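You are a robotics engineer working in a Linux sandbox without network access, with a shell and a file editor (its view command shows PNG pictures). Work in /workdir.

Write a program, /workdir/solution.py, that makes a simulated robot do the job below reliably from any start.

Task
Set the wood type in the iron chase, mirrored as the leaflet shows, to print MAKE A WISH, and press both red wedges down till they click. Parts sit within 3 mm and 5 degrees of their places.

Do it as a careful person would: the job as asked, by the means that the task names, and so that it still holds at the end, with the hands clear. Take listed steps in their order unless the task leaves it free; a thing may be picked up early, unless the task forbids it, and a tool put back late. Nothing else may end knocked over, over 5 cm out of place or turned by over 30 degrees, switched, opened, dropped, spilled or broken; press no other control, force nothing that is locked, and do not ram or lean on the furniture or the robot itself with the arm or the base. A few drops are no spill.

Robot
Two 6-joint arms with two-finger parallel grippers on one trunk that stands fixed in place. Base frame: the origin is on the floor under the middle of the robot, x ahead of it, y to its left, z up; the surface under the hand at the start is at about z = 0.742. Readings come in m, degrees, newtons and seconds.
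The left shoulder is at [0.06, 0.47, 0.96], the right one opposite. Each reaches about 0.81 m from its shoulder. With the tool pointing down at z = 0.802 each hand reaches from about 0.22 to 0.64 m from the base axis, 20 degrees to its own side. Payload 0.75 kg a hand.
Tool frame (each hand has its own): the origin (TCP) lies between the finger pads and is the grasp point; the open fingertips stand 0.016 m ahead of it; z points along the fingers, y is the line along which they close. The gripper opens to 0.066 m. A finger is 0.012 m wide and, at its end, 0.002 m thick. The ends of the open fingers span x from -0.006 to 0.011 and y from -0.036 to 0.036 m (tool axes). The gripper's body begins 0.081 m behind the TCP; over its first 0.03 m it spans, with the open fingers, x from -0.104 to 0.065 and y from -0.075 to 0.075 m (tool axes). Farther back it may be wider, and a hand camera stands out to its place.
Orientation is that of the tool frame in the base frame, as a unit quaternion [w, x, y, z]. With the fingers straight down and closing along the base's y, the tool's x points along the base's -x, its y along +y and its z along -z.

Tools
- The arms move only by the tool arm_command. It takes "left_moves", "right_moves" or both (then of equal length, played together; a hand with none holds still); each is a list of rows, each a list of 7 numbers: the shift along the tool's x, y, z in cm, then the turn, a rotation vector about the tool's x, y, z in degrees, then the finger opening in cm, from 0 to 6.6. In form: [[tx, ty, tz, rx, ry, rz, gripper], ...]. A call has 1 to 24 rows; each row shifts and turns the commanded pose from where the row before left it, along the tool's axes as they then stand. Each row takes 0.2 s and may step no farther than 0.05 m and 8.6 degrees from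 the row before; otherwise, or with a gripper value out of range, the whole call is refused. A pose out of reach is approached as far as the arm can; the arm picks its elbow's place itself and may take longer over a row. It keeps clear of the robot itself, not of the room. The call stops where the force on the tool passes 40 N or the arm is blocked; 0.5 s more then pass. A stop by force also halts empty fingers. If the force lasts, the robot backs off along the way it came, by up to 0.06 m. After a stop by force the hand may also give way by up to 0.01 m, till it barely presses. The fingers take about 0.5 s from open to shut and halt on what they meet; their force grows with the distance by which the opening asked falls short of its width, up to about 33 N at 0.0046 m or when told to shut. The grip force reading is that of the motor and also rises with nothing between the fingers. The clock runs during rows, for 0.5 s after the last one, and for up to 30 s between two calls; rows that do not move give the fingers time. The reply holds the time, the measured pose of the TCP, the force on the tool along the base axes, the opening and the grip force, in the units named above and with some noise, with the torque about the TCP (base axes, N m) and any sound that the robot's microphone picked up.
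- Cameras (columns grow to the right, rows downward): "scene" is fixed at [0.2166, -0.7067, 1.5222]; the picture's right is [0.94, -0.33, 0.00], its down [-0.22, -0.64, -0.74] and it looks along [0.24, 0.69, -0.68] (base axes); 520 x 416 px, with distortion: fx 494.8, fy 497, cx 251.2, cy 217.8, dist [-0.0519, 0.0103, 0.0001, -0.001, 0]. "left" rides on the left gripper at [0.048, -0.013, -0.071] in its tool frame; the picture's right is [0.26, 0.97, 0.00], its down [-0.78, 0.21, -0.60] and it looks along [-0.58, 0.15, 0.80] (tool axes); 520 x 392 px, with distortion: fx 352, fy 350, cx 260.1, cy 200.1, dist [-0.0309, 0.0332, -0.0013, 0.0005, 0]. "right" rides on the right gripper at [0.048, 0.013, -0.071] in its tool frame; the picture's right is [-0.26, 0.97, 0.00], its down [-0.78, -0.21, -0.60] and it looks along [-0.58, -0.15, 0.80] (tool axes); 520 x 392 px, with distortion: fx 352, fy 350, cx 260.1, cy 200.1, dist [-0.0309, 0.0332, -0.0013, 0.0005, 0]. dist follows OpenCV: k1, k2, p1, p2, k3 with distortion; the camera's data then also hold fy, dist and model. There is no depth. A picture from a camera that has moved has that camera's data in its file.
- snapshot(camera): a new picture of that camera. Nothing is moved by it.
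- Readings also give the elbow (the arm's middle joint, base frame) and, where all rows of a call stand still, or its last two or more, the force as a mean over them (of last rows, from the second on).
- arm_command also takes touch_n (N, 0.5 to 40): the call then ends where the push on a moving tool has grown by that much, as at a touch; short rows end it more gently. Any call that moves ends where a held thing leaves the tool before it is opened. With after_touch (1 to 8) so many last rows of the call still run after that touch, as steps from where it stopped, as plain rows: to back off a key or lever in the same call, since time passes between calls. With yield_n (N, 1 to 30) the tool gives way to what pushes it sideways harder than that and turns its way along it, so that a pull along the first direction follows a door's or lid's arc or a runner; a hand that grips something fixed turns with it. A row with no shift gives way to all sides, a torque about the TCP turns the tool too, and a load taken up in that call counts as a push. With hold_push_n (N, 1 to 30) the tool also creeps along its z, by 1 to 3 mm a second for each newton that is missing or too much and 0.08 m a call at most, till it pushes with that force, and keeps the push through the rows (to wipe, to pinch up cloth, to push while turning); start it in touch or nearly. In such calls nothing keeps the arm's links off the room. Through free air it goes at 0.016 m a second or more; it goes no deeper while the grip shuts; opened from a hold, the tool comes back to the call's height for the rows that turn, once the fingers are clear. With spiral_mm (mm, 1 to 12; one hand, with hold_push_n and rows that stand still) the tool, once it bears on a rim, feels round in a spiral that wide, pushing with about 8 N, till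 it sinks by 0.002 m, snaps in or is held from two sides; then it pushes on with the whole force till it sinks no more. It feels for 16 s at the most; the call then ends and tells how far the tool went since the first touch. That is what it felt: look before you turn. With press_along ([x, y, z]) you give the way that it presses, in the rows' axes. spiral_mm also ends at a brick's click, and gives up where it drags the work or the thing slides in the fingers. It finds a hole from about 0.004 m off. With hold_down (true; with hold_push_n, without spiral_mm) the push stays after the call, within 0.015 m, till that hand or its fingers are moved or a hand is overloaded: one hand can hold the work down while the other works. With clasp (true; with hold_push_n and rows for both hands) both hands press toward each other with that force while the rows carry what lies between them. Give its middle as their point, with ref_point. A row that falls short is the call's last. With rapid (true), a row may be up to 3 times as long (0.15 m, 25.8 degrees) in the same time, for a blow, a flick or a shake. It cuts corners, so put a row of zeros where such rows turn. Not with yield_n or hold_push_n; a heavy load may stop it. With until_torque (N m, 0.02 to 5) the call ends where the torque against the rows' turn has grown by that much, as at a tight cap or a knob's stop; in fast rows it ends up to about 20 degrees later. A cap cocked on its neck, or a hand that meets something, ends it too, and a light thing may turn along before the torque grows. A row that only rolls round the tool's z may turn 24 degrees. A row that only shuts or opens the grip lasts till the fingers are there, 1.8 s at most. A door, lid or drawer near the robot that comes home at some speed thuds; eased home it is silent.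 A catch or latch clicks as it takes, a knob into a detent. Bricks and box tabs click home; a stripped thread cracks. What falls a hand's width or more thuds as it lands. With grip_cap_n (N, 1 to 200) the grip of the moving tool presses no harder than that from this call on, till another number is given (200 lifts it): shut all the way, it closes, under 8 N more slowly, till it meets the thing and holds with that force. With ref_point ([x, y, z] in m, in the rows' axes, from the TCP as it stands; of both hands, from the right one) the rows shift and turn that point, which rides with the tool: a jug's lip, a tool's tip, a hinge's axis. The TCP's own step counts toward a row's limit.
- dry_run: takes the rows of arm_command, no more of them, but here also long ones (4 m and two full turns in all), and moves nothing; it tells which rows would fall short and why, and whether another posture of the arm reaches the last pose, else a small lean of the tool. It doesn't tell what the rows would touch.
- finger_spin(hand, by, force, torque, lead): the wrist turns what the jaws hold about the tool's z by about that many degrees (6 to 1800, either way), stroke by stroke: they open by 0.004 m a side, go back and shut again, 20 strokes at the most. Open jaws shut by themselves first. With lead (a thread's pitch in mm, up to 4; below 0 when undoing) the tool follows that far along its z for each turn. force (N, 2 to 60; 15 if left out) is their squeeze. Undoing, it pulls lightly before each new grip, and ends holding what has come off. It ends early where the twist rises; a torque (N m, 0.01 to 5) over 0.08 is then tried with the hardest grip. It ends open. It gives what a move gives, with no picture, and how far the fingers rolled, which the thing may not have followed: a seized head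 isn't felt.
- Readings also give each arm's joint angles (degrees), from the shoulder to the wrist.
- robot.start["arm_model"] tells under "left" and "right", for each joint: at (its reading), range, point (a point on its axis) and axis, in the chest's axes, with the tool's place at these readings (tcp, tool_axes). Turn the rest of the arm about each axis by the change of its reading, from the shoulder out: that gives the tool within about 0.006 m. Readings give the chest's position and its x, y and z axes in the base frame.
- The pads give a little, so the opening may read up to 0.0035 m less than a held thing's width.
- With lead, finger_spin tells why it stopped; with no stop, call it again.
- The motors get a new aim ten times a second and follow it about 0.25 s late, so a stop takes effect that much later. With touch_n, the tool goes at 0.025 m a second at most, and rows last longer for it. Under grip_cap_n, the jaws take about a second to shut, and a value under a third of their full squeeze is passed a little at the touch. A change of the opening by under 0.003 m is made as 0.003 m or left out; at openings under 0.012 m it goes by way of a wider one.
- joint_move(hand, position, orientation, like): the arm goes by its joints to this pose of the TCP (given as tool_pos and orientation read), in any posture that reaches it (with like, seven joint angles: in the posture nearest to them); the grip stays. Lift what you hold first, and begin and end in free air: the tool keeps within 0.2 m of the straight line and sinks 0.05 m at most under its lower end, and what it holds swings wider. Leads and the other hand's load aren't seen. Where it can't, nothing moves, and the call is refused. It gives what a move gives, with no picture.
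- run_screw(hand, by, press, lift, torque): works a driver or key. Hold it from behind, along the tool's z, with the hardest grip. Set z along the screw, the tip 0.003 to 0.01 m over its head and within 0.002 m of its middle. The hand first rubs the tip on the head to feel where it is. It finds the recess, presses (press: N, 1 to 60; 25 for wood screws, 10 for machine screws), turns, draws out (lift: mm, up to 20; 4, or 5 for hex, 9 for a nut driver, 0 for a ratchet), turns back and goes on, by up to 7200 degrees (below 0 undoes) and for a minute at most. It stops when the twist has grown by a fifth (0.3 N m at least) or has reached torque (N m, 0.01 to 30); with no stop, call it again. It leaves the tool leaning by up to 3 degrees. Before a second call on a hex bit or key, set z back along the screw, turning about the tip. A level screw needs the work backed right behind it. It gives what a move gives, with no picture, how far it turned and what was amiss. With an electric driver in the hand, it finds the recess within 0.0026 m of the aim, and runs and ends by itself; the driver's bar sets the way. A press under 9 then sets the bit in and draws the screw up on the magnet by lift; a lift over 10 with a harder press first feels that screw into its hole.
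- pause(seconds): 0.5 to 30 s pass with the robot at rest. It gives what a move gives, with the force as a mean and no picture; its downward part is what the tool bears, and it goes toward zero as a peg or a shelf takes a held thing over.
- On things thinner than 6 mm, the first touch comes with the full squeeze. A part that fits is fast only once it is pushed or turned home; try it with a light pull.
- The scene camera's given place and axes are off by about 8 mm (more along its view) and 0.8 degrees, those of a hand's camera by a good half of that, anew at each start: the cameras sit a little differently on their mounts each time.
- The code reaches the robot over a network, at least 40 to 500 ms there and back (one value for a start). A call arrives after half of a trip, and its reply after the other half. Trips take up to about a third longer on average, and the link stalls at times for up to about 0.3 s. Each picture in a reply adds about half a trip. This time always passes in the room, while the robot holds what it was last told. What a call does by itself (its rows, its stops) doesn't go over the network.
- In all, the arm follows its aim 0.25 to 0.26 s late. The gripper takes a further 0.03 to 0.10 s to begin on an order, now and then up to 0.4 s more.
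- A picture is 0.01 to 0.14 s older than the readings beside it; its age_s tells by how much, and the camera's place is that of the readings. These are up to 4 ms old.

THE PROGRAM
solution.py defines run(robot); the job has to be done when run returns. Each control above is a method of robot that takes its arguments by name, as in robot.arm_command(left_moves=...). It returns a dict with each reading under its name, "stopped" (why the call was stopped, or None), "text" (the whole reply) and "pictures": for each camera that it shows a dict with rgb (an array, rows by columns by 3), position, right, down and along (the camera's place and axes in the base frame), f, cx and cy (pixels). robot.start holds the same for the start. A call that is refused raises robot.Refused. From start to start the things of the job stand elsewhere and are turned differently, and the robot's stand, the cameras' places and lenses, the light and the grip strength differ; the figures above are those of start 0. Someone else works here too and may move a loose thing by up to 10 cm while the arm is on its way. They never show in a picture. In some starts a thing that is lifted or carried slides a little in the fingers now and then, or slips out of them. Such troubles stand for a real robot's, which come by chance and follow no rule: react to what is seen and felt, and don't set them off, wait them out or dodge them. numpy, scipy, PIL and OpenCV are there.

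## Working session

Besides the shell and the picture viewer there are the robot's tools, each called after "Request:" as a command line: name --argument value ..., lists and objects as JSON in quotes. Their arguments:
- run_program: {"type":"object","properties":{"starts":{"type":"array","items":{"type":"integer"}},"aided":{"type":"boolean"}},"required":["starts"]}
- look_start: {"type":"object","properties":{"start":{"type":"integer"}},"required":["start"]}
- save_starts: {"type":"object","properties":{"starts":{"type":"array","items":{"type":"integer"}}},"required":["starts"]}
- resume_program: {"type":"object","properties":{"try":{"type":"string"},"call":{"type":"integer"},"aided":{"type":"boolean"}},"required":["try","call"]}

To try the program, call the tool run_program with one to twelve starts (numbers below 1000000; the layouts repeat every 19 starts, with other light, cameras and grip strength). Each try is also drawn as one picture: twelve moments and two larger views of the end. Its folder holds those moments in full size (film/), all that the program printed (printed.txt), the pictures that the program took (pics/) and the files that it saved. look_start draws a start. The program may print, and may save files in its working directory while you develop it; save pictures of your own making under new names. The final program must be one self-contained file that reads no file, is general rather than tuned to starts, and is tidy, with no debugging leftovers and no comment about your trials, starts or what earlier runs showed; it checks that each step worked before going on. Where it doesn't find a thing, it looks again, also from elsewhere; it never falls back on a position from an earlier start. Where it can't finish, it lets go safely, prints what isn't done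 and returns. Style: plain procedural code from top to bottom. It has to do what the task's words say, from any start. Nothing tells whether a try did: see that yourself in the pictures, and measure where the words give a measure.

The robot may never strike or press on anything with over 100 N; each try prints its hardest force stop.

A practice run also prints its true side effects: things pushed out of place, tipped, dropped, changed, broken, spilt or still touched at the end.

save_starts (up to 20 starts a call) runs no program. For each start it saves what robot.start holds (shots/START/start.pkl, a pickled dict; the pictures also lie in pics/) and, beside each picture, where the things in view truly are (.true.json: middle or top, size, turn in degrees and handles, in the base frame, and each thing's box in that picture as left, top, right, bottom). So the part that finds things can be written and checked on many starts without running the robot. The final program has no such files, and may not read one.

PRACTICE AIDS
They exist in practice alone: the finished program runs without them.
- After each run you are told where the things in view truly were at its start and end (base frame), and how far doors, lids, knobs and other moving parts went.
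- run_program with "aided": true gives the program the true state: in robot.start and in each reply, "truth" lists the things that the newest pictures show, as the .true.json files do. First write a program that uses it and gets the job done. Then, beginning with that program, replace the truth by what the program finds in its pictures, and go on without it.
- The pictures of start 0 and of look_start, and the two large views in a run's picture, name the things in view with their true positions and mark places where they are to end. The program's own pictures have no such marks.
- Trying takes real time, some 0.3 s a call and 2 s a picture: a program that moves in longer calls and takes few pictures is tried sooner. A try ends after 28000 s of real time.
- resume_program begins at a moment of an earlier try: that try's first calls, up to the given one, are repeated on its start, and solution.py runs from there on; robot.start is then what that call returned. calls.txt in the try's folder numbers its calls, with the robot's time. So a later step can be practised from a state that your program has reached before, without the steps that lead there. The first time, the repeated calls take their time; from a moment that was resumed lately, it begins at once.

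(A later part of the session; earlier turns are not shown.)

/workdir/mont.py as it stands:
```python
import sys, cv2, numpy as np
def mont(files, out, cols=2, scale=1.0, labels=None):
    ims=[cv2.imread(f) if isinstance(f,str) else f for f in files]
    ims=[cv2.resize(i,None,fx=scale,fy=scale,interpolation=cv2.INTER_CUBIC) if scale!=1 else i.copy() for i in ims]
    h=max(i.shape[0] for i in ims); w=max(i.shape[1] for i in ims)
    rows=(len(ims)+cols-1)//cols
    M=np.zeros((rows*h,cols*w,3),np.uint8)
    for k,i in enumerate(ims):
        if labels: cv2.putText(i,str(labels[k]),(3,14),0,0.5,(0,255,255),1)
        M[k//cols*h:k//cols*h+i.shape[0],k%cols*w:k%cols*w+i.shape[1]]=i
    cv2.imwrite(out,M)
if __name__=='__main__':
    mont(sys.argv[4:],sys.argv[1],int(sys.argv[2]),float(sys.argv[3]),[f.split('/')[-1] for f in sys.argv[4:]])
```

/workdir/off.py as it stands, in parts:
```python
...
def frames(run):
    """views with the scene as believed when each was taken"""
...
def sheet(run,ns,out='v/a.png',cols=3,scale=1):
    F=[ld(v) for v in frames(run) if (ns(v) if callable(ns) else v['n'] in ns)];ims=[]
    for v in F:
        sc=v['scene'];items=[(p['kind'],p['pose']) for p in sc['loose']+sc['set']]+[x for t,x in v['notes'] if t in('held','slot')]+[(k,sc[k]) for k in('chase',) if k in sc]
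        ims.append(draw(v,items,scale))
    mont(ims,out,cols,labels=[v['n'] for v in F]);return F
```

```bash
cd /workdir && cat stat.sh off.py ed.py; ./stat.sh runs/010_start*
```

```text
#!/bin/bash
# compact digest of the insertions
for d in "$@"; do echo == $d; grep -E "TROUBLE|missing|unclear|no longer|>>|squares|Traceback|Error" $d/log.txt | cut -c1-130 | head -${N:-14}; done
# offline helpers
import pickle,glob,sys,time,os
for _f in sorted(glob.glob('/workdir/src/*.py')): exec(compile(open(_f).read(),_f,'exec'))
from mont import mont
np.set_printoptions(precision=2,suppress=True,linewidth=170)
def note(*a): print(*a)
def keep(*a): pass
def bgr(a): return np.ascontiguousarray(a[...,::-1])
def rgb_of(run,n,c,R=None):
    R=R or load(run)
    if n==0: return cv2.imread(f'/workdir/runs/{run}/pics/000_{c}.png')[...,::-1].copy()
    fs=sorted([f for f in glob.glob(f'/workdir/runs/{run}/pics/*.png') if not os.path.basename(f).startswith('000_')],key=lambda f:int(os.path.basename(f).split('_')[0]))
    k=sum(len(x[2].get('pictures',{})) for x in R['calls'][:n-1])
    assert fs[k].endswith(c+'.png'),(fs[k],c)
    return cv2.imread(fs[k])[...,::-1].copy()
def load(run):
    R=pickle.load(open(f'/workdir/runs/{run}/rec.pkl','rb'))
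    return R
def views(run,tag='view'):
    R=load(run);out=[]
    for n,t,v in R['notes']:
        if t==tag:
            v=dict(v);v['n']=n;v['rgb']=rgb_of(run,n,v['side'],R);out.append(v)
    return out
class Fake: pass
def arms_of(R):
    r=Fake();r.start=R['start'];return {s:make_arm(r,s) for s in('left','right')}
def aims_of(R):
    A=arms_of(R);out=[]
    for n,(name,k,r) in enumerate(R['calls'],1):
        if name!='arm_command': continue
        for s,a in A.items():
            if s+'_moves' in k:
                qs=[]
                for w in k[s+'_moves']:
                    a['aim']=a['aim']@twist(np.r_[np.array(w[:3])/100,np.radians(w[3:6])]);qs.append(backward(a,a['aim']))
                q=backward(a,read_pose(r,s));out.append((n,s,np.array(qs),a['q'],q,r));a['q']=q
    return out
def posed(run,verbose=False):
    """views with poses from calibration on all grid views; cached"""
    f=f'/workdir/runs/{run}/posed.pkl'
    if os.path.exists(f) and not verbose: return pickle.load(open(f,'rb'))
    R=load(run);A=arms_of(R);V=views(run)
    for s,a in A.items():
        S=[]
        if s=='right': a['base']=shift(*change(shift(*A['left']['shoulder']),A['left']['base']@shift(*A['left']['shoulder']))[:3]*[1,1,0])
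        for v in V:
            if v['side']!=s: continue
            place_view(a,v);o=pose_on_grid(v);v['grid']=o
            if o is None:
                if verbose: print(s,v['n'],'nogrid')
                continue
            d=change(v['pose'],o[0]);a['sightings'].append((v['q'],o[0],np.linalg.inv(np.linalg.cholesky(o[1]))))
            calibrate(a);r=np.zeros(1)
            if verbose: print(s,v['n'],d[:3]*1000,np.degrees(d[3:]),np.sqrt(np.diag(o[1]))[:3]*1000,r[-1].round(1))
        for v in V:
            if v['side']==s: place_view(a,v)
        if verbose: print(s,'base',(apply(a['base'],a['shoulder'][None])[0]-a['shoulder'])*1000,a['offsets'])
        a.pop('robot')
    out=(V,A,R['start'].get('truth'))
    pickle.dump(out,open(f,'wb'));return out
def rect(v,pose,w,h,res):
    """picture of plane z=0 of pose; x right, y up"""
    X,Y=np.meshgrid(np.arange(-w/2,w/2,res)+res/2,-(np.arange(-h/2,h/2,res)+res/2))
    P=apply(pose,np.c_[X.ravel(),Y.ravel(),0*X.ravel()])
    u=pixels_of(v,P).astype(np.float32).reshape(*X.shape,2)
    return cv2.remap(v['rgb'],u[...,0],u[...,1],cv2.INTER_CUBIC)
def draw(v,items,scale=2,im=None):
    im=cv2.resize(bgr(v['rgb']),None,fx=scale,fy=scale,interpolation=cv2.INTER_CUBIC) if im is None else im
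    for kind,pose in items:
        p=edge_contrast(v,edges_of(kind,top_axis(pose)),pose)[1]
        for u in p: cv2.circle(im,tuple(np.round(((u+0.5)*scale-0.5)*16).astype(int)),8,(255,255,0),-1,cv2.LINE_AA,4)
    return im
def crop(v,kind,pose,size=110,scale=3):
    c=pixels_of(v,pose[None,:3,3])[0]
    return cv2.getRectSubPix(draw(v,[(kind,pose)],scale),(size*scale,size*scale),tuple(c*scale))
KIND={'blank spacer block':'spacer','star block':'star','exclamation mark block':'!','red wedge':'wedge','iron chase':'chase','type tray':'tray'}
def kind_of(n): return KIND.get(n) or (n.split()[1].upper() if n.startswith('letter') else None)
def frames(run):
    """views with the scene as believed when each was taken"""
    R=load(run);out=[];N=R['notes']
    fs=sorted([f for f in glob.glob(f'/workdir/runs/{run}/pics/*.png') if not os.path.basename(f).startswith('000_')],key=lambda f:int(os.path.basename(f).split('_')[0]))
    k=0
    for i,(n,t,v) in enumerate(N):
        if t=='view':
            v=dict(v);v['n']=n;v['file']=fs[k];k+=1;v['scene']=N[i+1][2];v['truth']=R['calls'][n-1][2].get('truth');place_view(v['scene']['arms'][v['side']],v)
            v['notes']=[(a,b) for m,a,b in N if m==n and a not in('view','scene')];out.append(v)
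    return out
def ld(v):
    if 'rgb' not in v: v['rgb']=cv2.imread(v['file'])[...,::-1].copy()
    return v
def sheet(run,ns,out='v/a.png',cols=3,scale=1):
    F=[ld(v) for v in frames(run) if (ns(v) if callable(ns) else v['n'] in ns)];ims=[]
    for v in F:
        sc=v['scene'];items=[(p['kind'],p['pose']) for p in sc['loose']+sc['set']]+[x for t,x in v['notes'] if t in('held','slot')]+[(k,sc[k]) for k in('chase',) if k in sc]
        ims.append(draw(v,items,scale))
    mont(ims,out,cols,labels=[v['n'] for v in F]);return F
def sub(f,a,b,n=1):
    f=_f(f);s=open(f).read();assert a in s,(f,a);open(f,'w').write(s.replace(a,b) if n==0 else s.replace(a,b,n))
def between(f,a,b,new):
    f=_f(f);s=open(f).read();i=s.index(a);j=s.index(b,i) if b else len(s);open(f,'w').write(s[:i]+new+s[j:])
def _f(f):
    import glob
    return glob.glob(f'/workdir/src/{f}_*.py')[0] if isinstance(f,int) else f
== runs/010_start0
[54] squares [0.63, 0.26, 0.26, 0.22, 0.05, 0.07, 0.23, 0.06, 0.08]
[200]   load unclear 0.3 0.35 [ 6.1  0.3 -0.9  0.3 -0.4  0.6]
[245]   load unclear 0.36 0.59 [ 0.6  0.1 -0.5 -0.1 -0.6 -0.3]
[481] TROUBLE something lies where the part was to be put down
[517]    >> arm_command None ['heard: snap']
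[585]    >> arm_command None ['heard: snap']
== runs/010_start1
[54] squares [0.65, 0.3, 0.27, 0.25, 0.04, 0.06, 0.25, 0.07, 0.09]
[196]   load unclear 0.16 0.41 [ 7.9  1.1 -2.4  1.1 -1.3  2.2]
[490]    >> arm_command None ['heard: snap']
== runs/010_start13
[54] squares [0.52, 0.29, 0.27, 0.22, 0.07, 0.05, 0.23, 0.06, 0.05]
[96]   load unclear 0.4 0.72 [-1.1  0.3  1.5 -0.1 -1.1  0. ]
[285]   load unclear 0.13 0.11 [-0.1  0.   0.1  0.   0.1 -0.1]
[357]   load unclear 0.12 0.11 [-1.3  0.2 -0.7 -0.   0.3  0.4]
[417]    >> arm_command None ["right hand out of reach, approached as far as the arm can: row 2 (row 2: the arm would meet the rob
[417] TROUBLE the right arm stopped: out of reach
[433]    >> arm_command None ["right hand out of reach, approached as far as the arm can: row 5 (row 5: the arm would meet the rob
[433] TROUBLE the right arm stopped: out of reach
[471]    >> arm_command None ['heard: snap']
[539]    >> arm_command None ['heard: snap']
== runs/010_start2
[54] squares [0.51, 0.26, 0.26, 0.18, 0.05, 0.06, 0.19, 0.06, 0.07]
[102]   load unclear 0.35 0.7 [-0.2  0.  -0.3  0.2 -1.4  0.5]
[127] no longer clear
[429]    >> arm_command None ['heard: snap']
[494]    >> arm_command None ['heard: snap']
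== runs/010_start3
[54] squares [0.65, 0.26, 0.21, 0.16, 0.03, 0.05, 0.21, 0.05, 0.07]
[309]   load unclear 0.31 0.26 [-0.6 -0.1 -0.  -0.1 -1.5  0.4]
[491]    >> arm_command None ['heard: snap']
[555]    >> arm_command None ['heard: snap']
== runs/010_start4
[54] squares [0.54, 0.27, 0.23, 0.19, 0.05, 0.04, 0.23, 0.05, 0.05]
[98]   load unclear 0.4 0.73 [-0.6  0.2  1.7 -0.   0.6  0.1]
[330]   load unclear 0.14 0.15 [ 0.2  0.   0.2 -0.  -1.   0.1]
[344]   load unclear 0.39 0.69 [-0.3 -0.   1.7 -0.   2.1 -0.4]
[429]    >> arm_command None ['heard: snap']
[483] missing []
[582]    >> arm_command None ['heard: snap']
== runs/010_start6
[54] squares [0.64, 0.25, 0.26, 0.25, 0.04, 0.06, 0.21, 0.03, 0.06]
[119]   load unclear 0.35 0.69 [0. 0. 0. 0. 0. 0.]
[190]   load unclear 0.36 0.5 [ 0.8  0.  -0.3 -0.1 -1.3  0.3]
[303]   load unclear 0.13 0.12 [-0.5  0.1  0.4  0.2 -0.   0. ]
[474]    >> arm_command None ['heard: snap']
[544]    >> arm_command stopped in row 10 (left hand): the force on the tool passed its limit at 40 N (the readings are from after
[544] TROUBLE the left arm stopped: stopped in row 10 (left hand): the force on the tool passed its limit at 40 N (the readings ar
[545]    >> arm_command None ['stops so far: 1, the hardest at 40 N']
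[546]    >> joint_move None ['stops so far: 1, the hardest at 40 N']
[547]    >> arm_command None ['stops so far: 1, the hardest at 40 N']
[548]    >> arm_command None ['stops so far: 1, the hardest at 40 N']
[549]    >> arm_command None ['stops so far: 1, the hardest at 40 N']
[550]    >> arm_command None ['stops so far: 1, the hardest at 40 N']
[552]    >> arm_command None ['stops so far: 1, the hardest at 40 N']
== runs/010_start8
[54] squares [0.59, 0.32, 0.29, 0.22, 0.08, 0.08, 0.23, 0.1, 0.11]
[405]    >> arm_command None ['heard: snap']
[474]    >> arm_command None ['heard: snap']
```

```bash
cd /workdir && for s in 0 1 6; do echo "=== $s"; grep -vE "settle|again|width|at grasp" runs/010_start$s/log.txt | cut -c1-150 | tail -n +5 | grep -E "STEP.*final|down|wiggled|slid|in slot|pressed|off|TROUBLE|snap" | head -70; done
```

```text
=== 0
[67] STEP M left final 0.9 0 [291.7  12.8 752.5] -> [488.4 104.3 756.5]
[84]   down [-0.3  2.   0.9] [0.4 0.2 0.2] spare 2.1
[85]   slid [ 0.9 -0.7  1.7]
[88]   in slot M 0.77 [ 0.5 -0.3  0.7  0.5  0.1  0.1]
[103] STEP A left final 0.7 0 [350.8 109.1 752.5] -> [488.4 134.3 756.5]
[117]   down [0.2 1.3 1.3] [ 0.  -0.1 -0. ] spare 1.0
[118]   slid [ 0.7 -0.7  1.4]
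[121]   in slot A 0.8 [ 0.8 -0.4  0.9 -0.2  0.2  0.2]
[137] STEP K left final 0.9 0 [290.6  10.3 752.5] -> [488.4 160.8 756.5]
[152]   down [ 0.2 -0.1  1.7] [0.  0.  0.2] spare 1.0
[153]   slid [ 1.  -0.9  1.3]
[156]   in slot K 0.68 [ 0.6 -0.   0.6  0.6  0.1  0.2]
[170] STEP E left final 0.9 0 [291.3  10.9 752.5] -> [488.5 184.8 756.5]
[185]   down [ 0.  -0.2  3.1] [-0.  -0.1  0. ] spare 2.5
[186]   slid [ 0.6 -1.   2. ]
[189]   in slot E 0.8 [0.3 0.1 0.5 0.3 0.1 0.1]
[203] STEP spacer left final 0.9 0 [290.6  11.6 752.5] -> [488.5 202.3 756.5]
[217]   down [ 0.3 -0.1  1.8] [-0.3  0.1  0.3] spare 1.0
[218]   slid [ 0.8 -1.5  0.3]
[221]   in slot spacer 0.16 [-0.5  2.2  6.2  1.7  0.1 -0.5]
[235] STEP A left final 0.9 0 [291.2  11.9 752.5] -> [488.5 222.3 756.5]
[247]   down [ 0.6 -0.5  2.4] [ 0.  -0.2 -0.1] spare 1.4
[248]   slid [ 0.5 -1.8  1.6]
[251]   in slot A 0.75 [ 0.3 -0.4  1.2  1.3  0.   0.2]
[251] STEP star left final 1.2 0 [307.  -65.9 752.4] -> [431.4 105.8 756.5]
[254] STEP star left final 1.2 0 [307.1 -66.3 753.8] -> [431.4 105.8 756.5]
[268]   down [0.3 0.7 1.8] [-0.2 -0.4  0.2] spare 2.0
[269]   slid [ 0.4 -0.6  1.5]
[272]   in slot star 0.83 [ 0.3 -0.9  1.5 -0.2 -0.1  0.1]
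[288] STEP W left final 0.7 0 [291.1  10.8 752.5] -> [431.4 142.3 756.5]
[303]   down [0.1 1.  3.1] [ 0.  -0.2  0.1] spare 2.5
[304]   slid [ 0.2 -1.2  3. ]
[307]   in slot W 0.72 [-0.2 -0.3  0.3  0.1  0.  -0.1]
[322] STEP I left final 0.9 0 [291.3 -47.8 752.5] -> [431.4 166.8 756.5]
[336]   down [-0.2  0.3  4.2] [ 0.  -0.2  0.1] spare 3.6
[337]   slid [-0.1 -0.7  3.5]
[340]   in slot I 0.84 [0.1 0.3 0.7 0.7 0.  0.2]
[354] STEP S left final 0.6 0 [310.3  72.  752.5] -> [431.5 184.8 756.5]
[367]   down [-0.4  1.7  1.4] [0.1 0.  0.6] spare 1.7
[368]   slid [ 0.  -0.5  0.8]
[371]   in slot S 0.7 [-0.1 -0.6  1.2 -0.5 -0.1  0.2]
[371] STEP H left final 0.8 0 [374.3  -5.6 762.5] -> [431.5 209.3 756.5]
[383]   down [-0.3 -0.2  3.2] [-0.1 -0.2  0.4] spare 2.5
[384]   slid [ 0.1 -0.7  3.3]
[387]   in slot H 0.78 [0.4 0.1 0.5 0.8 0.1 0.3]
[403] STEP ! left final 0.8 0 [289.7  11.2 752.5] -> [431.5 228.8 756.5]
[416]   down [-0.  -0.1  4.2] [-0.  -0.2  0.1] spare 3.0
[417]   slid [ 0.3 -0.6  3.1]
[420]   in slot ! 0.79 [0.  0.  1.1 1.5 0.  0.4]
[481] TROUBLE something lies where the part was to be put down
[495] STEP wedge left final 0.9 0 [293.6  12.5 757.9] -> [488.5 243.8 761. ]
[509]   down [-0.2  0.6  1.3] [ 0.1 -0.1  0.2] spare 1.0
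[512]   in slot wedge top 0.79 [0.4 0.1 2.8 0.9 0.1 0.4]
[517]    >> arm_command None ['heard: snap']
[517]   pressed 10 [ 1.5 -0.4 -2.6]
[518]   off [-5.1  3.8 51.6]
[564] STEP wedge left final 0.6 0 [345.5 110.8 757.6] -> [431.5 243.8 761. ]
[576]   down [0.1 0.5 0.8] [0.  0.1 0.2] spare 1.0
[579]   in slot wedge top 0.78 [0.6 0.2 2.7 0.9 0.2 0.4]
[584]   pressed 10 [ 2.9 -0.4 -1.4]
[585]    >> arm_command None ['heard: snap']
[585]   pressed 17 [ 2.1 -0.5 -2.6]
[586]   off [-4.7  4.1 50.9]
=== 1
[68] STEP M left final 1.0 0 [291.1 -30.8 752.5] -> [488.4 104.  756.5]
[82]   down [-0.  -0.1  1.7] [-0.1  0.1 -0.1] spare 1.6
[83]   slid [ 0.3 -0.   1.3]
[86]   in slot M 0.73 [ 0.2  0.4  0.2  2.1 -0.  -0.1]
[100] STEP A left final 0.7 0 [330.4 149.1 752.5] -> [488.4 134.  756.5]
[114]   down [ 0.7 -1.3 10. ] [-0.1 -0.3 -0.2] spare 1.0
[115]   wiggled [1.4 1.1 1.3]
[116]   slid [ 0.9 -0.5  1.4]
[119]   in slot A 0.79 [ 1.1 -0.4  0.3  1.   0.2  0.2]
[132] STEP K left final 1.0 0 [289.7 -29.3 752.5] -> [488.4 160.5 756.5]
[147]   down [0.9 0.3 2.5] [ 0.  -0.1  0. ] spare 1.2
[148]   slid [1.  0.3 1.6]
[151]   in slot K 0.66 [ 1.1 -0.4 -0.4  2.4  0.2  0.1]
[167] STEP E left final 0.9 0 [390.2  -8.3 762.5] -> [488.4 184.5 756.5]
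[180]   down [1.  0.1 3.5] [-0.1 -0.3 -0.1] spare 1.5
[181]   slid [0.9 0.4 1.3]
[184]   in slot E 0.81 [1.  1.  0.5 2.9 0.1 0.2]
[199] STEP spacer left final 1.0 0 [289.6 -29.3 752.5] -> [488.4 202.  756.5]
[214]   down [1.  0.4 3.9] [-0.1 -0.1 -0.1] spare 2.8
[215]   slid [ 1.1 -0.8  2.8]
[218]   in slot spacer 0.8 [ 1.  -0.6  0.8 -0.   0.1  0.5]
[232] STEP A left final 1.0 0 [290.5 -29.1 752.5] -> [488.4 222.  756.5]
[246]   down [ 0.7 -0.1  2.3] [0.1 0.2 0.1] spare 2.0
[247]   slid [ 0.9 -1.1  1.9]
[250]   in slot A 0.74 [ 1.2 -0.2 -0.3  1.8  0.2  0.4]
[265] STEP star left final 0.8 0 [291.8 -29.8 752.5] -> [431.4 105.5 756.5]
[279]   down [0.8 0.1 4.5] [-0.2 -0.2  0.1] spare 2.4
[280]   slid [ 1.2 -0.2  3. ]
[283]   in slot star 0.83 [ 1.  -0.2  1.2  1.1  0.1  0.1]
[298] STEP W left final 0.8 0 [289.8 -28.8 752.5] -> [431.4 142.  756.5]
[311]   down [ 1.  -0.2  2.7] [-0.1 -0.1 -0.2] spare 1.0
[312]   slid [ 1.  -1.   1.1]
[315]   in slot W 0.73 [ 1.   0.2 -0.6  1.6  0.2 -0.1]
[315] STEP I left final 1.2 0 [356. -71. 763.] -> [431.4 166.5 756.5]
[331]   down [1.2 0.9 5.3] [ 0.2 -0.1 -0.1] spare 4.9
[332]   slid [ 1.2 -0.6  4.5]
[335]   in slot I 0.77 [ 1.1 -0.4 -0.5  1.8  0.2  0. ]
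[348] STEP S left final 0.9 0 [390.4  -9.1 762.5] -> [431.4 184.5 756.5]
[360]   down [ 1.3 -0.3  3.9] [ 0.  -0.4 -0.4] spare 2.1
[361]   slid [0.9 0.1 2.6]
[364]   in slot S 0.84 [1.1 0.3 0.9 2.1 0.1 0.2]
[364] STEP H left final 0.6 0 [357.1  89.  752.6] -> [431.4 209.  756.5]
[375]   down [0.6 1.4 1.6] [-0.2 -0.   0.1] spare 1.0
[376]   slid [0.4 0.1 1.3]
[379]   in slot H 0.67 [ 0.7 -0.4  0.1  1.9  0.2 -0.4]
[395] STEP ! left final 0.8 0 [290.1  31.6 752.5] -> [431.4 228.5 756.5]
[409]   down [ 1.  -0.1  2.8] [ 0.2 -0.2 -0.1] spare 1.7
[410]   slid [ 0.9 -1.2  1.9]
[413]   in slot ! 0.8 [ 0.9 -0.2  0.6  0.8  0.1  0. ]
[466] STEP wedge left final 0.6 0 [346.5 146.1 756.5] -> [488.4 243.5 761. ]
[479]   down [0.6 0.1 1.8] [-0.2 -0.2 -0.3] spare 1.0
[482]   in slot wedge top 0.78 [ 0.9 -0.2  2.4  2.1  0.2  0.5]
[488]   pressed 10 [ 2.3 -0.2 -1.4]
[489]   pressed 17 [ 2.5 -0.2 -1.5]
[490]    >> arm_command None ['heard: snap']
[490]   pressed 24 [ 2.6 -0.4 -2.5]
[491]   off [-4.8  2.6 37.5]
[533] STEP wedge left final 0.5 0 [346.5 148.3 756.5] -> [431.4 243.5 761. ]
[547]   down [ 1.  -1.   8.4] [-0.  -0.1 -0.3] spare 1.0
[550]   in slot wedge top 0.26 [ 0.1  0.1  1.1  0.7  0.1 -0.7]
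[555]   pressed 10 [ 2.9 -0.8  7.7]
[556]   pressed 17 [ 4.3 -0.8  7.2]
[557]   pressed 24 [ 7.2 -1.2  5.6]
[558]   pressed 30 [ 8.9 -1.2  6.2]
[559]   pressed 30 [12.3 -0.5  3.2]
[560]   off [-4.1  4.9 40.8]
=== 6
[67] STEP M left final 0.8 0 [360.4 -19.7 762.5] -> [438.5 154.3 756.5]
[85]   down [0.1 0.2 2.3] [-0.   0.1  0. ] spare 2.3
[86]   slid [0.4 0.3 2.2]
[89]   in slot M 0.74 [ 0.   0.1  1.   0.8  0.1 -0.6]
[89] STEP A left final 0.7 0 [390.1  44.6 762.5] -> [438.5 184.3 756.5]
[104]   down [ 0.6 -0.1  4.4] [0.2 0.2 0.1] spare 3.1
[105]   slid [ 0.9 -0.3  3.6]
[108]   in slot A 0.78 [ 0.1  0.3  1.   0.7  0.  -0.3]
[122] STEP K left final 1.0 0 [239.9 -38.8 752.5] -> [438.5 210.8 756.5]
[137]   down [ 0.2 -1.1  2.2] [-0.3  0.1  0.1] spare 1.0
[138]   slid [0.2 0.7 1.3]
[141]   in slot K 0.74 [0.1 0.5 0.3 0.6 0.1 0.1]
[141] STEP E left final 1.7 0 [378.1 -78.9 762.3] -> [438.5 234.8 756.5]
[158]   down [ 0.7  0.  11.3] [-0.2 -0.1 -0.3] spare 4.4
[159]   wiggled [0.6 0.  3.6]
[160]   slid [ 0.5 -0.7  4. ]
[163]   in slot E 0.75 [0. 0. 0. 0. 0. 0.]
[177] STEP spacer left final 1.0 0 [240.3 -37.9 752.5] -> [438.6 252.3 756.5]
[192]   down [0.7 0.3 3.9] [ 0.2  0.1 -0.1] spare 3.5
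[193]   slid [ 0.7 -0.4  2.5]
[196]   in slot spacer 0.74 [ 0.4 -0.1  1.4 -0.4  0.1  0.1]
[209] STEP A left final 0.9 0 [360.4  -2.2 762.5] -> [438.6 272.3 756.5]
[223]   down [-0.4 -0.5  3.3] [-0.1  0.2 -0. ] spare 4.0
[224]   slid [ 0.5 -0.6  3.6]
[227]   in slot A 0.77 [0.1 0.3 0.9 0.2 0.1 0.5]
[240] STEP star left final 0.8 0 [240.9 -40.  752.5] -> [381.5 155.8 756.5]
[255]   down [-0.1 -0.4  2.9] [-0.1  0.  -0.1] spare 3.2
[256]   slid [ 0.8 -0.2  2. ]
[259]   in slot star 0.84 [0.5 0.3 1.3 0.9 0.1 0.1]
[273] STEP W left final 0.9 0 [239.8 -40.  752.5] -> [381.5 192.3 756.5]
[288]   down [-0.   0.3  4.9] [ 0.2  0.4 -0.2] spare 4.6
[289]   slid [ 0.6 -0.4  3.5]
[292]   in slot W 0.74 [-0.   0.9  0.3  0.5  0.1 -0.1]
[306] STEP I left final 0.9 0 [241.4 -40.5 752.5] -> [381.5 216.8 756.5]
[319]   down [0.3 0.3 2.5] [ 0.  -0.1 -0.1] spare 3.5
[320]   slid [-0.1 -0.2  2.5]
[323]   in slot I 0.74 [ 1.4  0.1  2.9  1.3 -0.  -1.7]
[323] STEP S left final 1.2 0 [455.   13.1 762.5] -> [381.5 234.8 756.5]
[338]   down [2.6 1.6 2.8] [-0.   0.1 -0.1] spare 2.9
[339]   slid [ 2.4 -0.4  3. ]
[342]   in slot S 0.76 [ 2.  -0.6  0.5  0.3  0.3 -0.1]
[342] STEP H left final 0.8 0 [316.7  35.6 762.3] -> [381.6 259.3 756.5]
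[346] STEP H left final 0.8 0 [316.6  35.4 763.6] -> [381.6 259.3 756.5]
[358]   down [ 1.8 -0.4  9.5] [-0.3 -0.2 -0.5] spare 1.6
[359]   wiggled [ 3.5 -0.9  2. ]
[360]   slid [ 3.4 -1.2  3. ]
[363]   in slot H 0.75 [ 2.9 -0.   1.5  0.8  0.5  0.3]
[380] STEP ! left final 0.9 0 [342.7  19.4 762.5] -> [381.6 278.8 756.5]
[396]   down [2.2 0.6 3.9] [-0.2 -0.2 -0. ] spare 3.2
[397]   slid [ 2.2 -0.1  3.6]
[400]   in slot ! 0.8 [ 2.1 -0.2  1.3  1.1  0.4  0.2]
[454] STEP wedge left final 0.9 0 [341.4  21.2 767.4] -> [438.6 293.8 761. ]
[467]   down [ 2.4 -0.   2.8] [-0.  -0.  -0.3] spare 1.0
[470]   in slot wedge top 0.61 [1.6 1.5 3.4 2.7 0.4 0.2]
[474]    >> arm_command None ['heard: snap']
[474]   pressed 10 [ 2.6 -0.7 -3.2]
[475]   off [-4.6  0.3 53.3]
[518] STEP wedge left final 0.9 0 [339.9  21.8 766.9] -> [381.6 293.8 761. ]
[533]   down [1.7 0.1 2.9] [-0.1 -0.5  0.1] spare 1.0
[536]   in slot wedge top 0.61 [ 1.5  1.5  5.8  1.9  0.3 -0.3]
[541]   pressed 10 [ 3.3 -0.3 -4.3]
[542]   pressed 17 [ 4.4 -0.5 -4.3]
[543]   pressed 24 [ 6.  -1.2 -4.7]
[544] TROUBLE the left arm stopped: stopped in row 10 (left hand): the force on the tool passed its limit at 40 N (the readings are from after the sto
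```

```bash
cd /workdir && ls runs/010_start0 runs/010_start0/film | head -40; cat > t11.py <<'E'
from off import *
import sys
run=sys.argv[1]; ns=[int(x) for x in sys.argv[2].split(',')]
F=frames(run); print([v['n'] for v in F if v['n']>=min(ns)-1 and v['n']<=max(ns)+1])
sheet(run,lambda v: min(ns)<=v['n']<=max(ns),cols=3)
E
python t11.py 010_start0 205,252; grep -nE "^\[(2[0-2][0-9])\]" runs/010_start0/log.txt | cut -c1-140
```

```text
runs/010_start0:
calls.txt
film
film.png
log.txt
pics
printed.txt
rec.pkl
solution.py

runs/010_start0/film:
00_0s.png
01_40s.png
02_76s.png
03_137s.png
04_193s.png
05_270s.png
06_336s.png
07_468s.png
08_646s.png
09_800s.png
10_940s.png
11_1082s.png
[208, 215, 221, 225, 232, 239, 245, 251]
101:[200]   load unclear 0.3 0.35 [ 6.1  0.3 -0.9  0.3 -0.4  0.6]
102:[201]   put [0.6 1.4 1.4] 10.783424445320433
103:[203] STEP spacer left final 0.9 0 [290.6  11.6 752.5] -> [488.5 202.3 756.5]
104:[208]     again spacer 0.84 1.0 [-0.9  0.6  0.5]
105:[209]     settle [-0.9 -0.9  0. ] [-0.2  0.  -0. ]
106:[210]   at grasp [0.7 0.6 0.3]
107:[210]     settle [-0.7 -0.6 -0.3] [-0.   0.1 -0.1]
108:[211]   width 32.9 34.0
109:[215]   load 0.49 0.78 [ 6.2 -0.1 15.  -0.1 17.6 -0.1]
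110:[216]     settle [-0.5 -0.1 -0.1] [ 0.2  0.1 -0.3]
111:[217]   down [ 0.3 -0.1  1.8] [-0.3  0.1  0.3] spare 1.0
112:[218]   slid [ 0.8 -1.5  0.3]
113:[221]   in slot spacer 0.16 [-0.5  2.2  6.2  1.7  0.1 -0.5]
114:[221] STEP A right  4.0 0 [ 505.  -223.5  762.3] -> [289.9  10.1 752.5]
115:[225]     again A 0.8 1.0 [ 0.4  0.2 -0. ]
116:[226]     settle [-0.5 -0.5 -0.5] [-0. -0. -0.]
117:[227]   at grasp [0.8 0.3 1.4]
118:[227]     settle [-0.8 -0.3 -1.4] [0.1 0.3 0.2]
119:[228]   width 32.9 34.0
```

View /workdir/v/a.png

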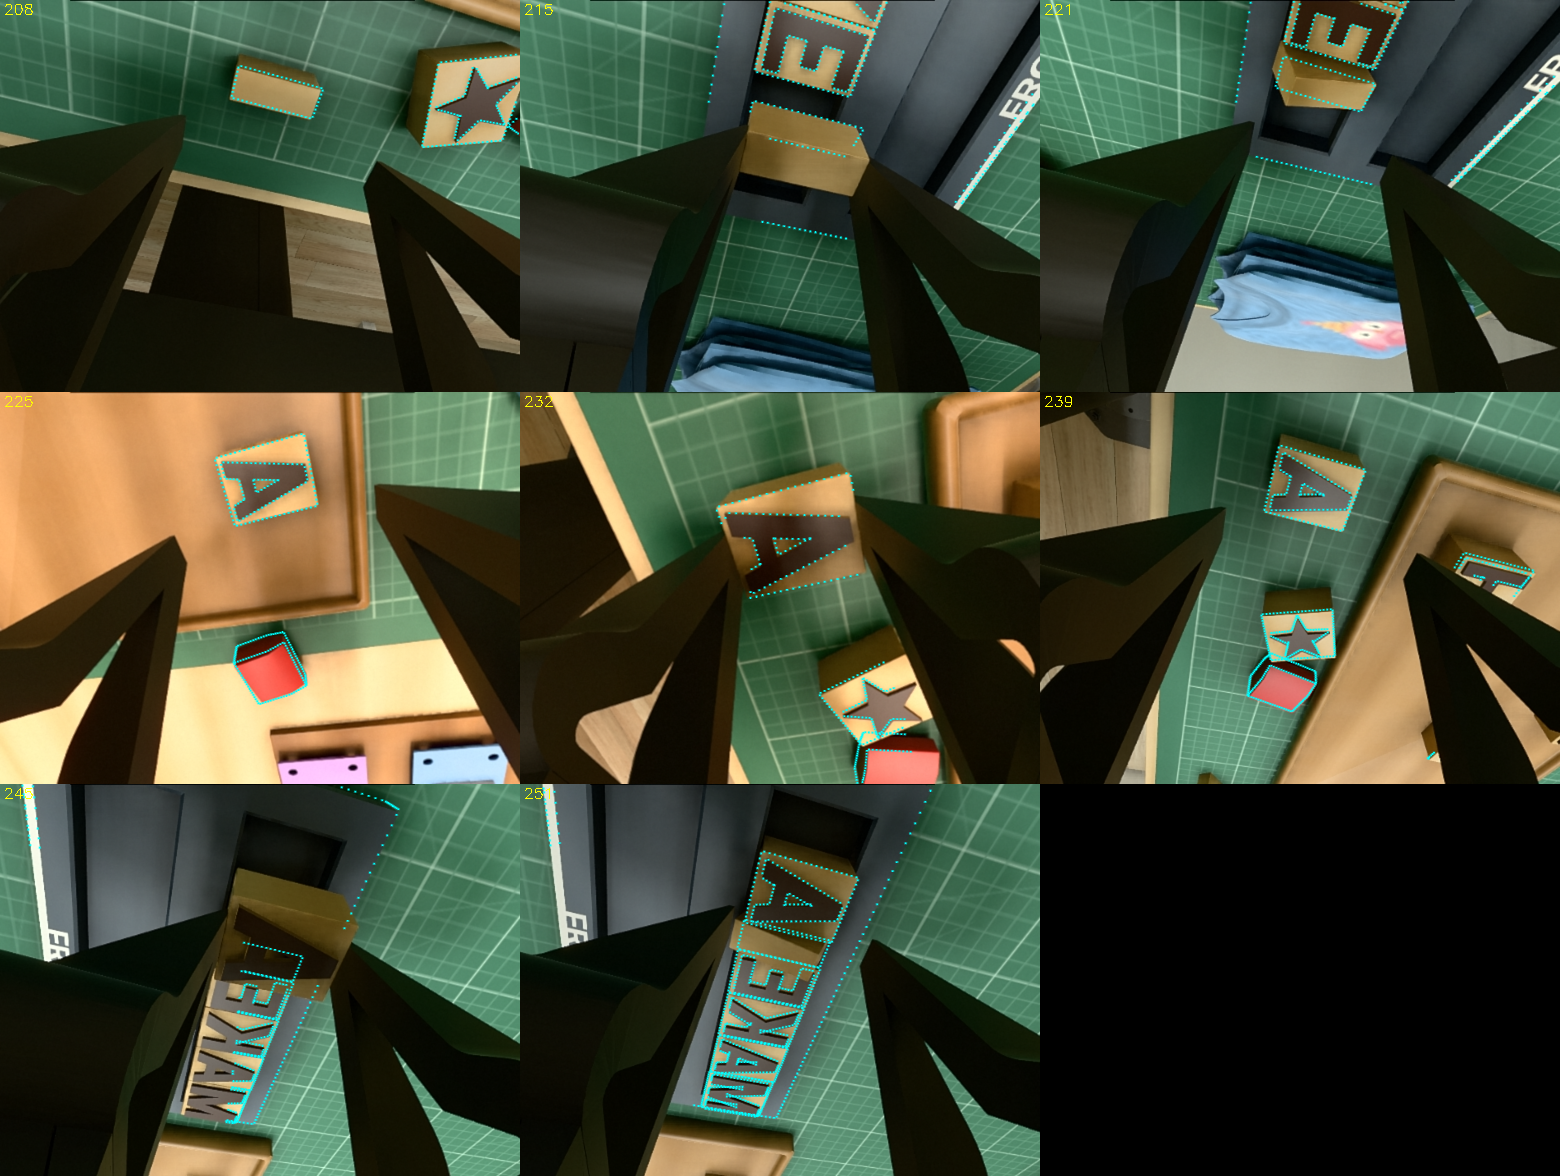

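```bash
cd /workdir && python t11.py 010_start1 515,560; grep -E "^\[(5[1-6][0-9])\]" runs/010_start1/log.txt | cut -c1-140; cp v/a.png v/b.png; python t11.py 010_start6 505,560; grep -E "^\[(5[1-6][0-9])\]" runs/010_start6/log.txt | cut -c1-140 | grep -v "stops so"
```

```text
[516, 524, 530, 533, 536, 543, 550]
[512] taper [0.51, 0.48]
[512] STEP wedge left  5.9 0 [289.9 -88.9 750. ] -> [349.9 149.8 757. ]
[516]     again wedge 0.43 1.51 [-0.9 -0.1 -0.4]
[517]     settle [ 0.  -1.6  1.3] [-0.2  0.  -0.3]
[518]     settle [ 0.7 -0.9  1.2] [0.  0.1 0.2]
[519]   at grasp [-0.7  0.3  0. ]
[519]     settle [ 0.7 -0.3 -0. ] [-0.   0.   0.4]
[520]   width 31.9 33.0
[524]   load 0.62 1.28 [-2.   0.1  2.8 -0.3 -1.9 -0.2]
[525]   put [-0.4  0.6 -0.5] 11.395444916406095
[533] taper [0.57, 0.29]
[533] STEP wedge left final 0.5 0 [346.5 148.3 756.5] -> [431.4 243.5 761. ]
[536]     again spacer 0.0 0.0 [0. 0. 0.]
[536]     again wedge 0.44 1.74 [-0.1  0.3  0.9]
[537]     settle [ 0.5 -1.1 -0.3] [-0.3 -0.1  0.3]
[538]   at grasp [ 0.4 -1.   1.3]
[538]     settle [-0.4  1.  -1.3] [ 0.3  0.2 -0. ]
[539]   width 31.9 33.0
[543]   load 0.7 1.38 [-0.7  0.   1.1  0.3  1.  -0. ]
[544]     settle [ 1.  -0.2  0.6] [-0.1 -0.  -0. ]
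[545]     settle [0.9 0.9 0.6] [ 0.1 -0.5  0. ]
[546]     settle [0.6 1.  0.6] [ 0.1 -0.4  0.1]
[547]   down [ 1.  -1.   8.4] [-0.  -0.1 -0.3] spare 1.0
[550]   in slot wedge top 0.26 [ 0.1  0.1  1.1  0.7  0.1 -0.7]
[553]     settle [-0.7  0.6 -0.7] [0.1 0.1 0. ]
[555]   pressed 10 [ 2.9 -0.8  7.7]
[556]   pressed 17 [ 4.3 -0.8  7.2]
[557]   pressed 24 [ 7.2 -1.2  5.6]
[558]   pressed 30 [ 8.9 -1.2  6.2]
[559]   pressed 30 [12.3 -0.5  3.2]
[560]   off [-4.1  4.9 40.8]
[562] real 952 cpu 71
[508, 515, 518, 522, 531, 536, 551, 553, 555, 557]
[518] taper [0.64, 0.35]
[518] STEP wedge left final 0.9 0 [339.9  21.8 766.9] -> [381.6 293.8 761. ]
[522]     again wedge 0.74 1.74 [ 0.1 -0.   0.9]
[523]     settle [1.  1.7 0.2] [ 0.2 -0.1 -0.2]
[524]     settle [ 0.8 -0.1  0.5] [-0.2  0.   0. ]
[525]   at grasp [-0.9  0.5  0.6]
[525]     settle [ 0.9 -0.5 -0.6] [ 0.1  0.2 -0. ]
[526]   width 31.8 33.0
[531]   load 0.67 1.07 [-0.7  0.2  1.5  0.2  0.5  0.6]
[532]     settle [ 0.2 -1.   0.1] [0.1 0.1 0.1]
[533]   down [1.7 0.1 2.9] [-0.1 -0.5  0.1] spare 1.0
[536]   in slot wedge top 0.61 [ 1.5  1.5  5.8  1.9  0.3 -0.3]
[538]     settle [-1.   0.1 -2.7] [0.1 0.3 0. ]
[539]     settle [ 0.8 -0.8  0.5] [0.  0.1 0. ]
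[541]   pressed 10 [ 3.3 -0.3 -4.3]
[542]   pressed 17 [ 4.4 -0.5 -4.3]
[543]   pressed 24 [ 6.  -1.2 -4.7]
[544]    >> arm_command stopped in row 10 (left hand): the force on the tool passed its limit at 40 N (the readings are from after the stop)
[544] TROUBLE the left arm stopped: stopped in row 10 (left hand): the force on the tool passed its limit at 40 N (the readings are from aft
[557] missing []
```

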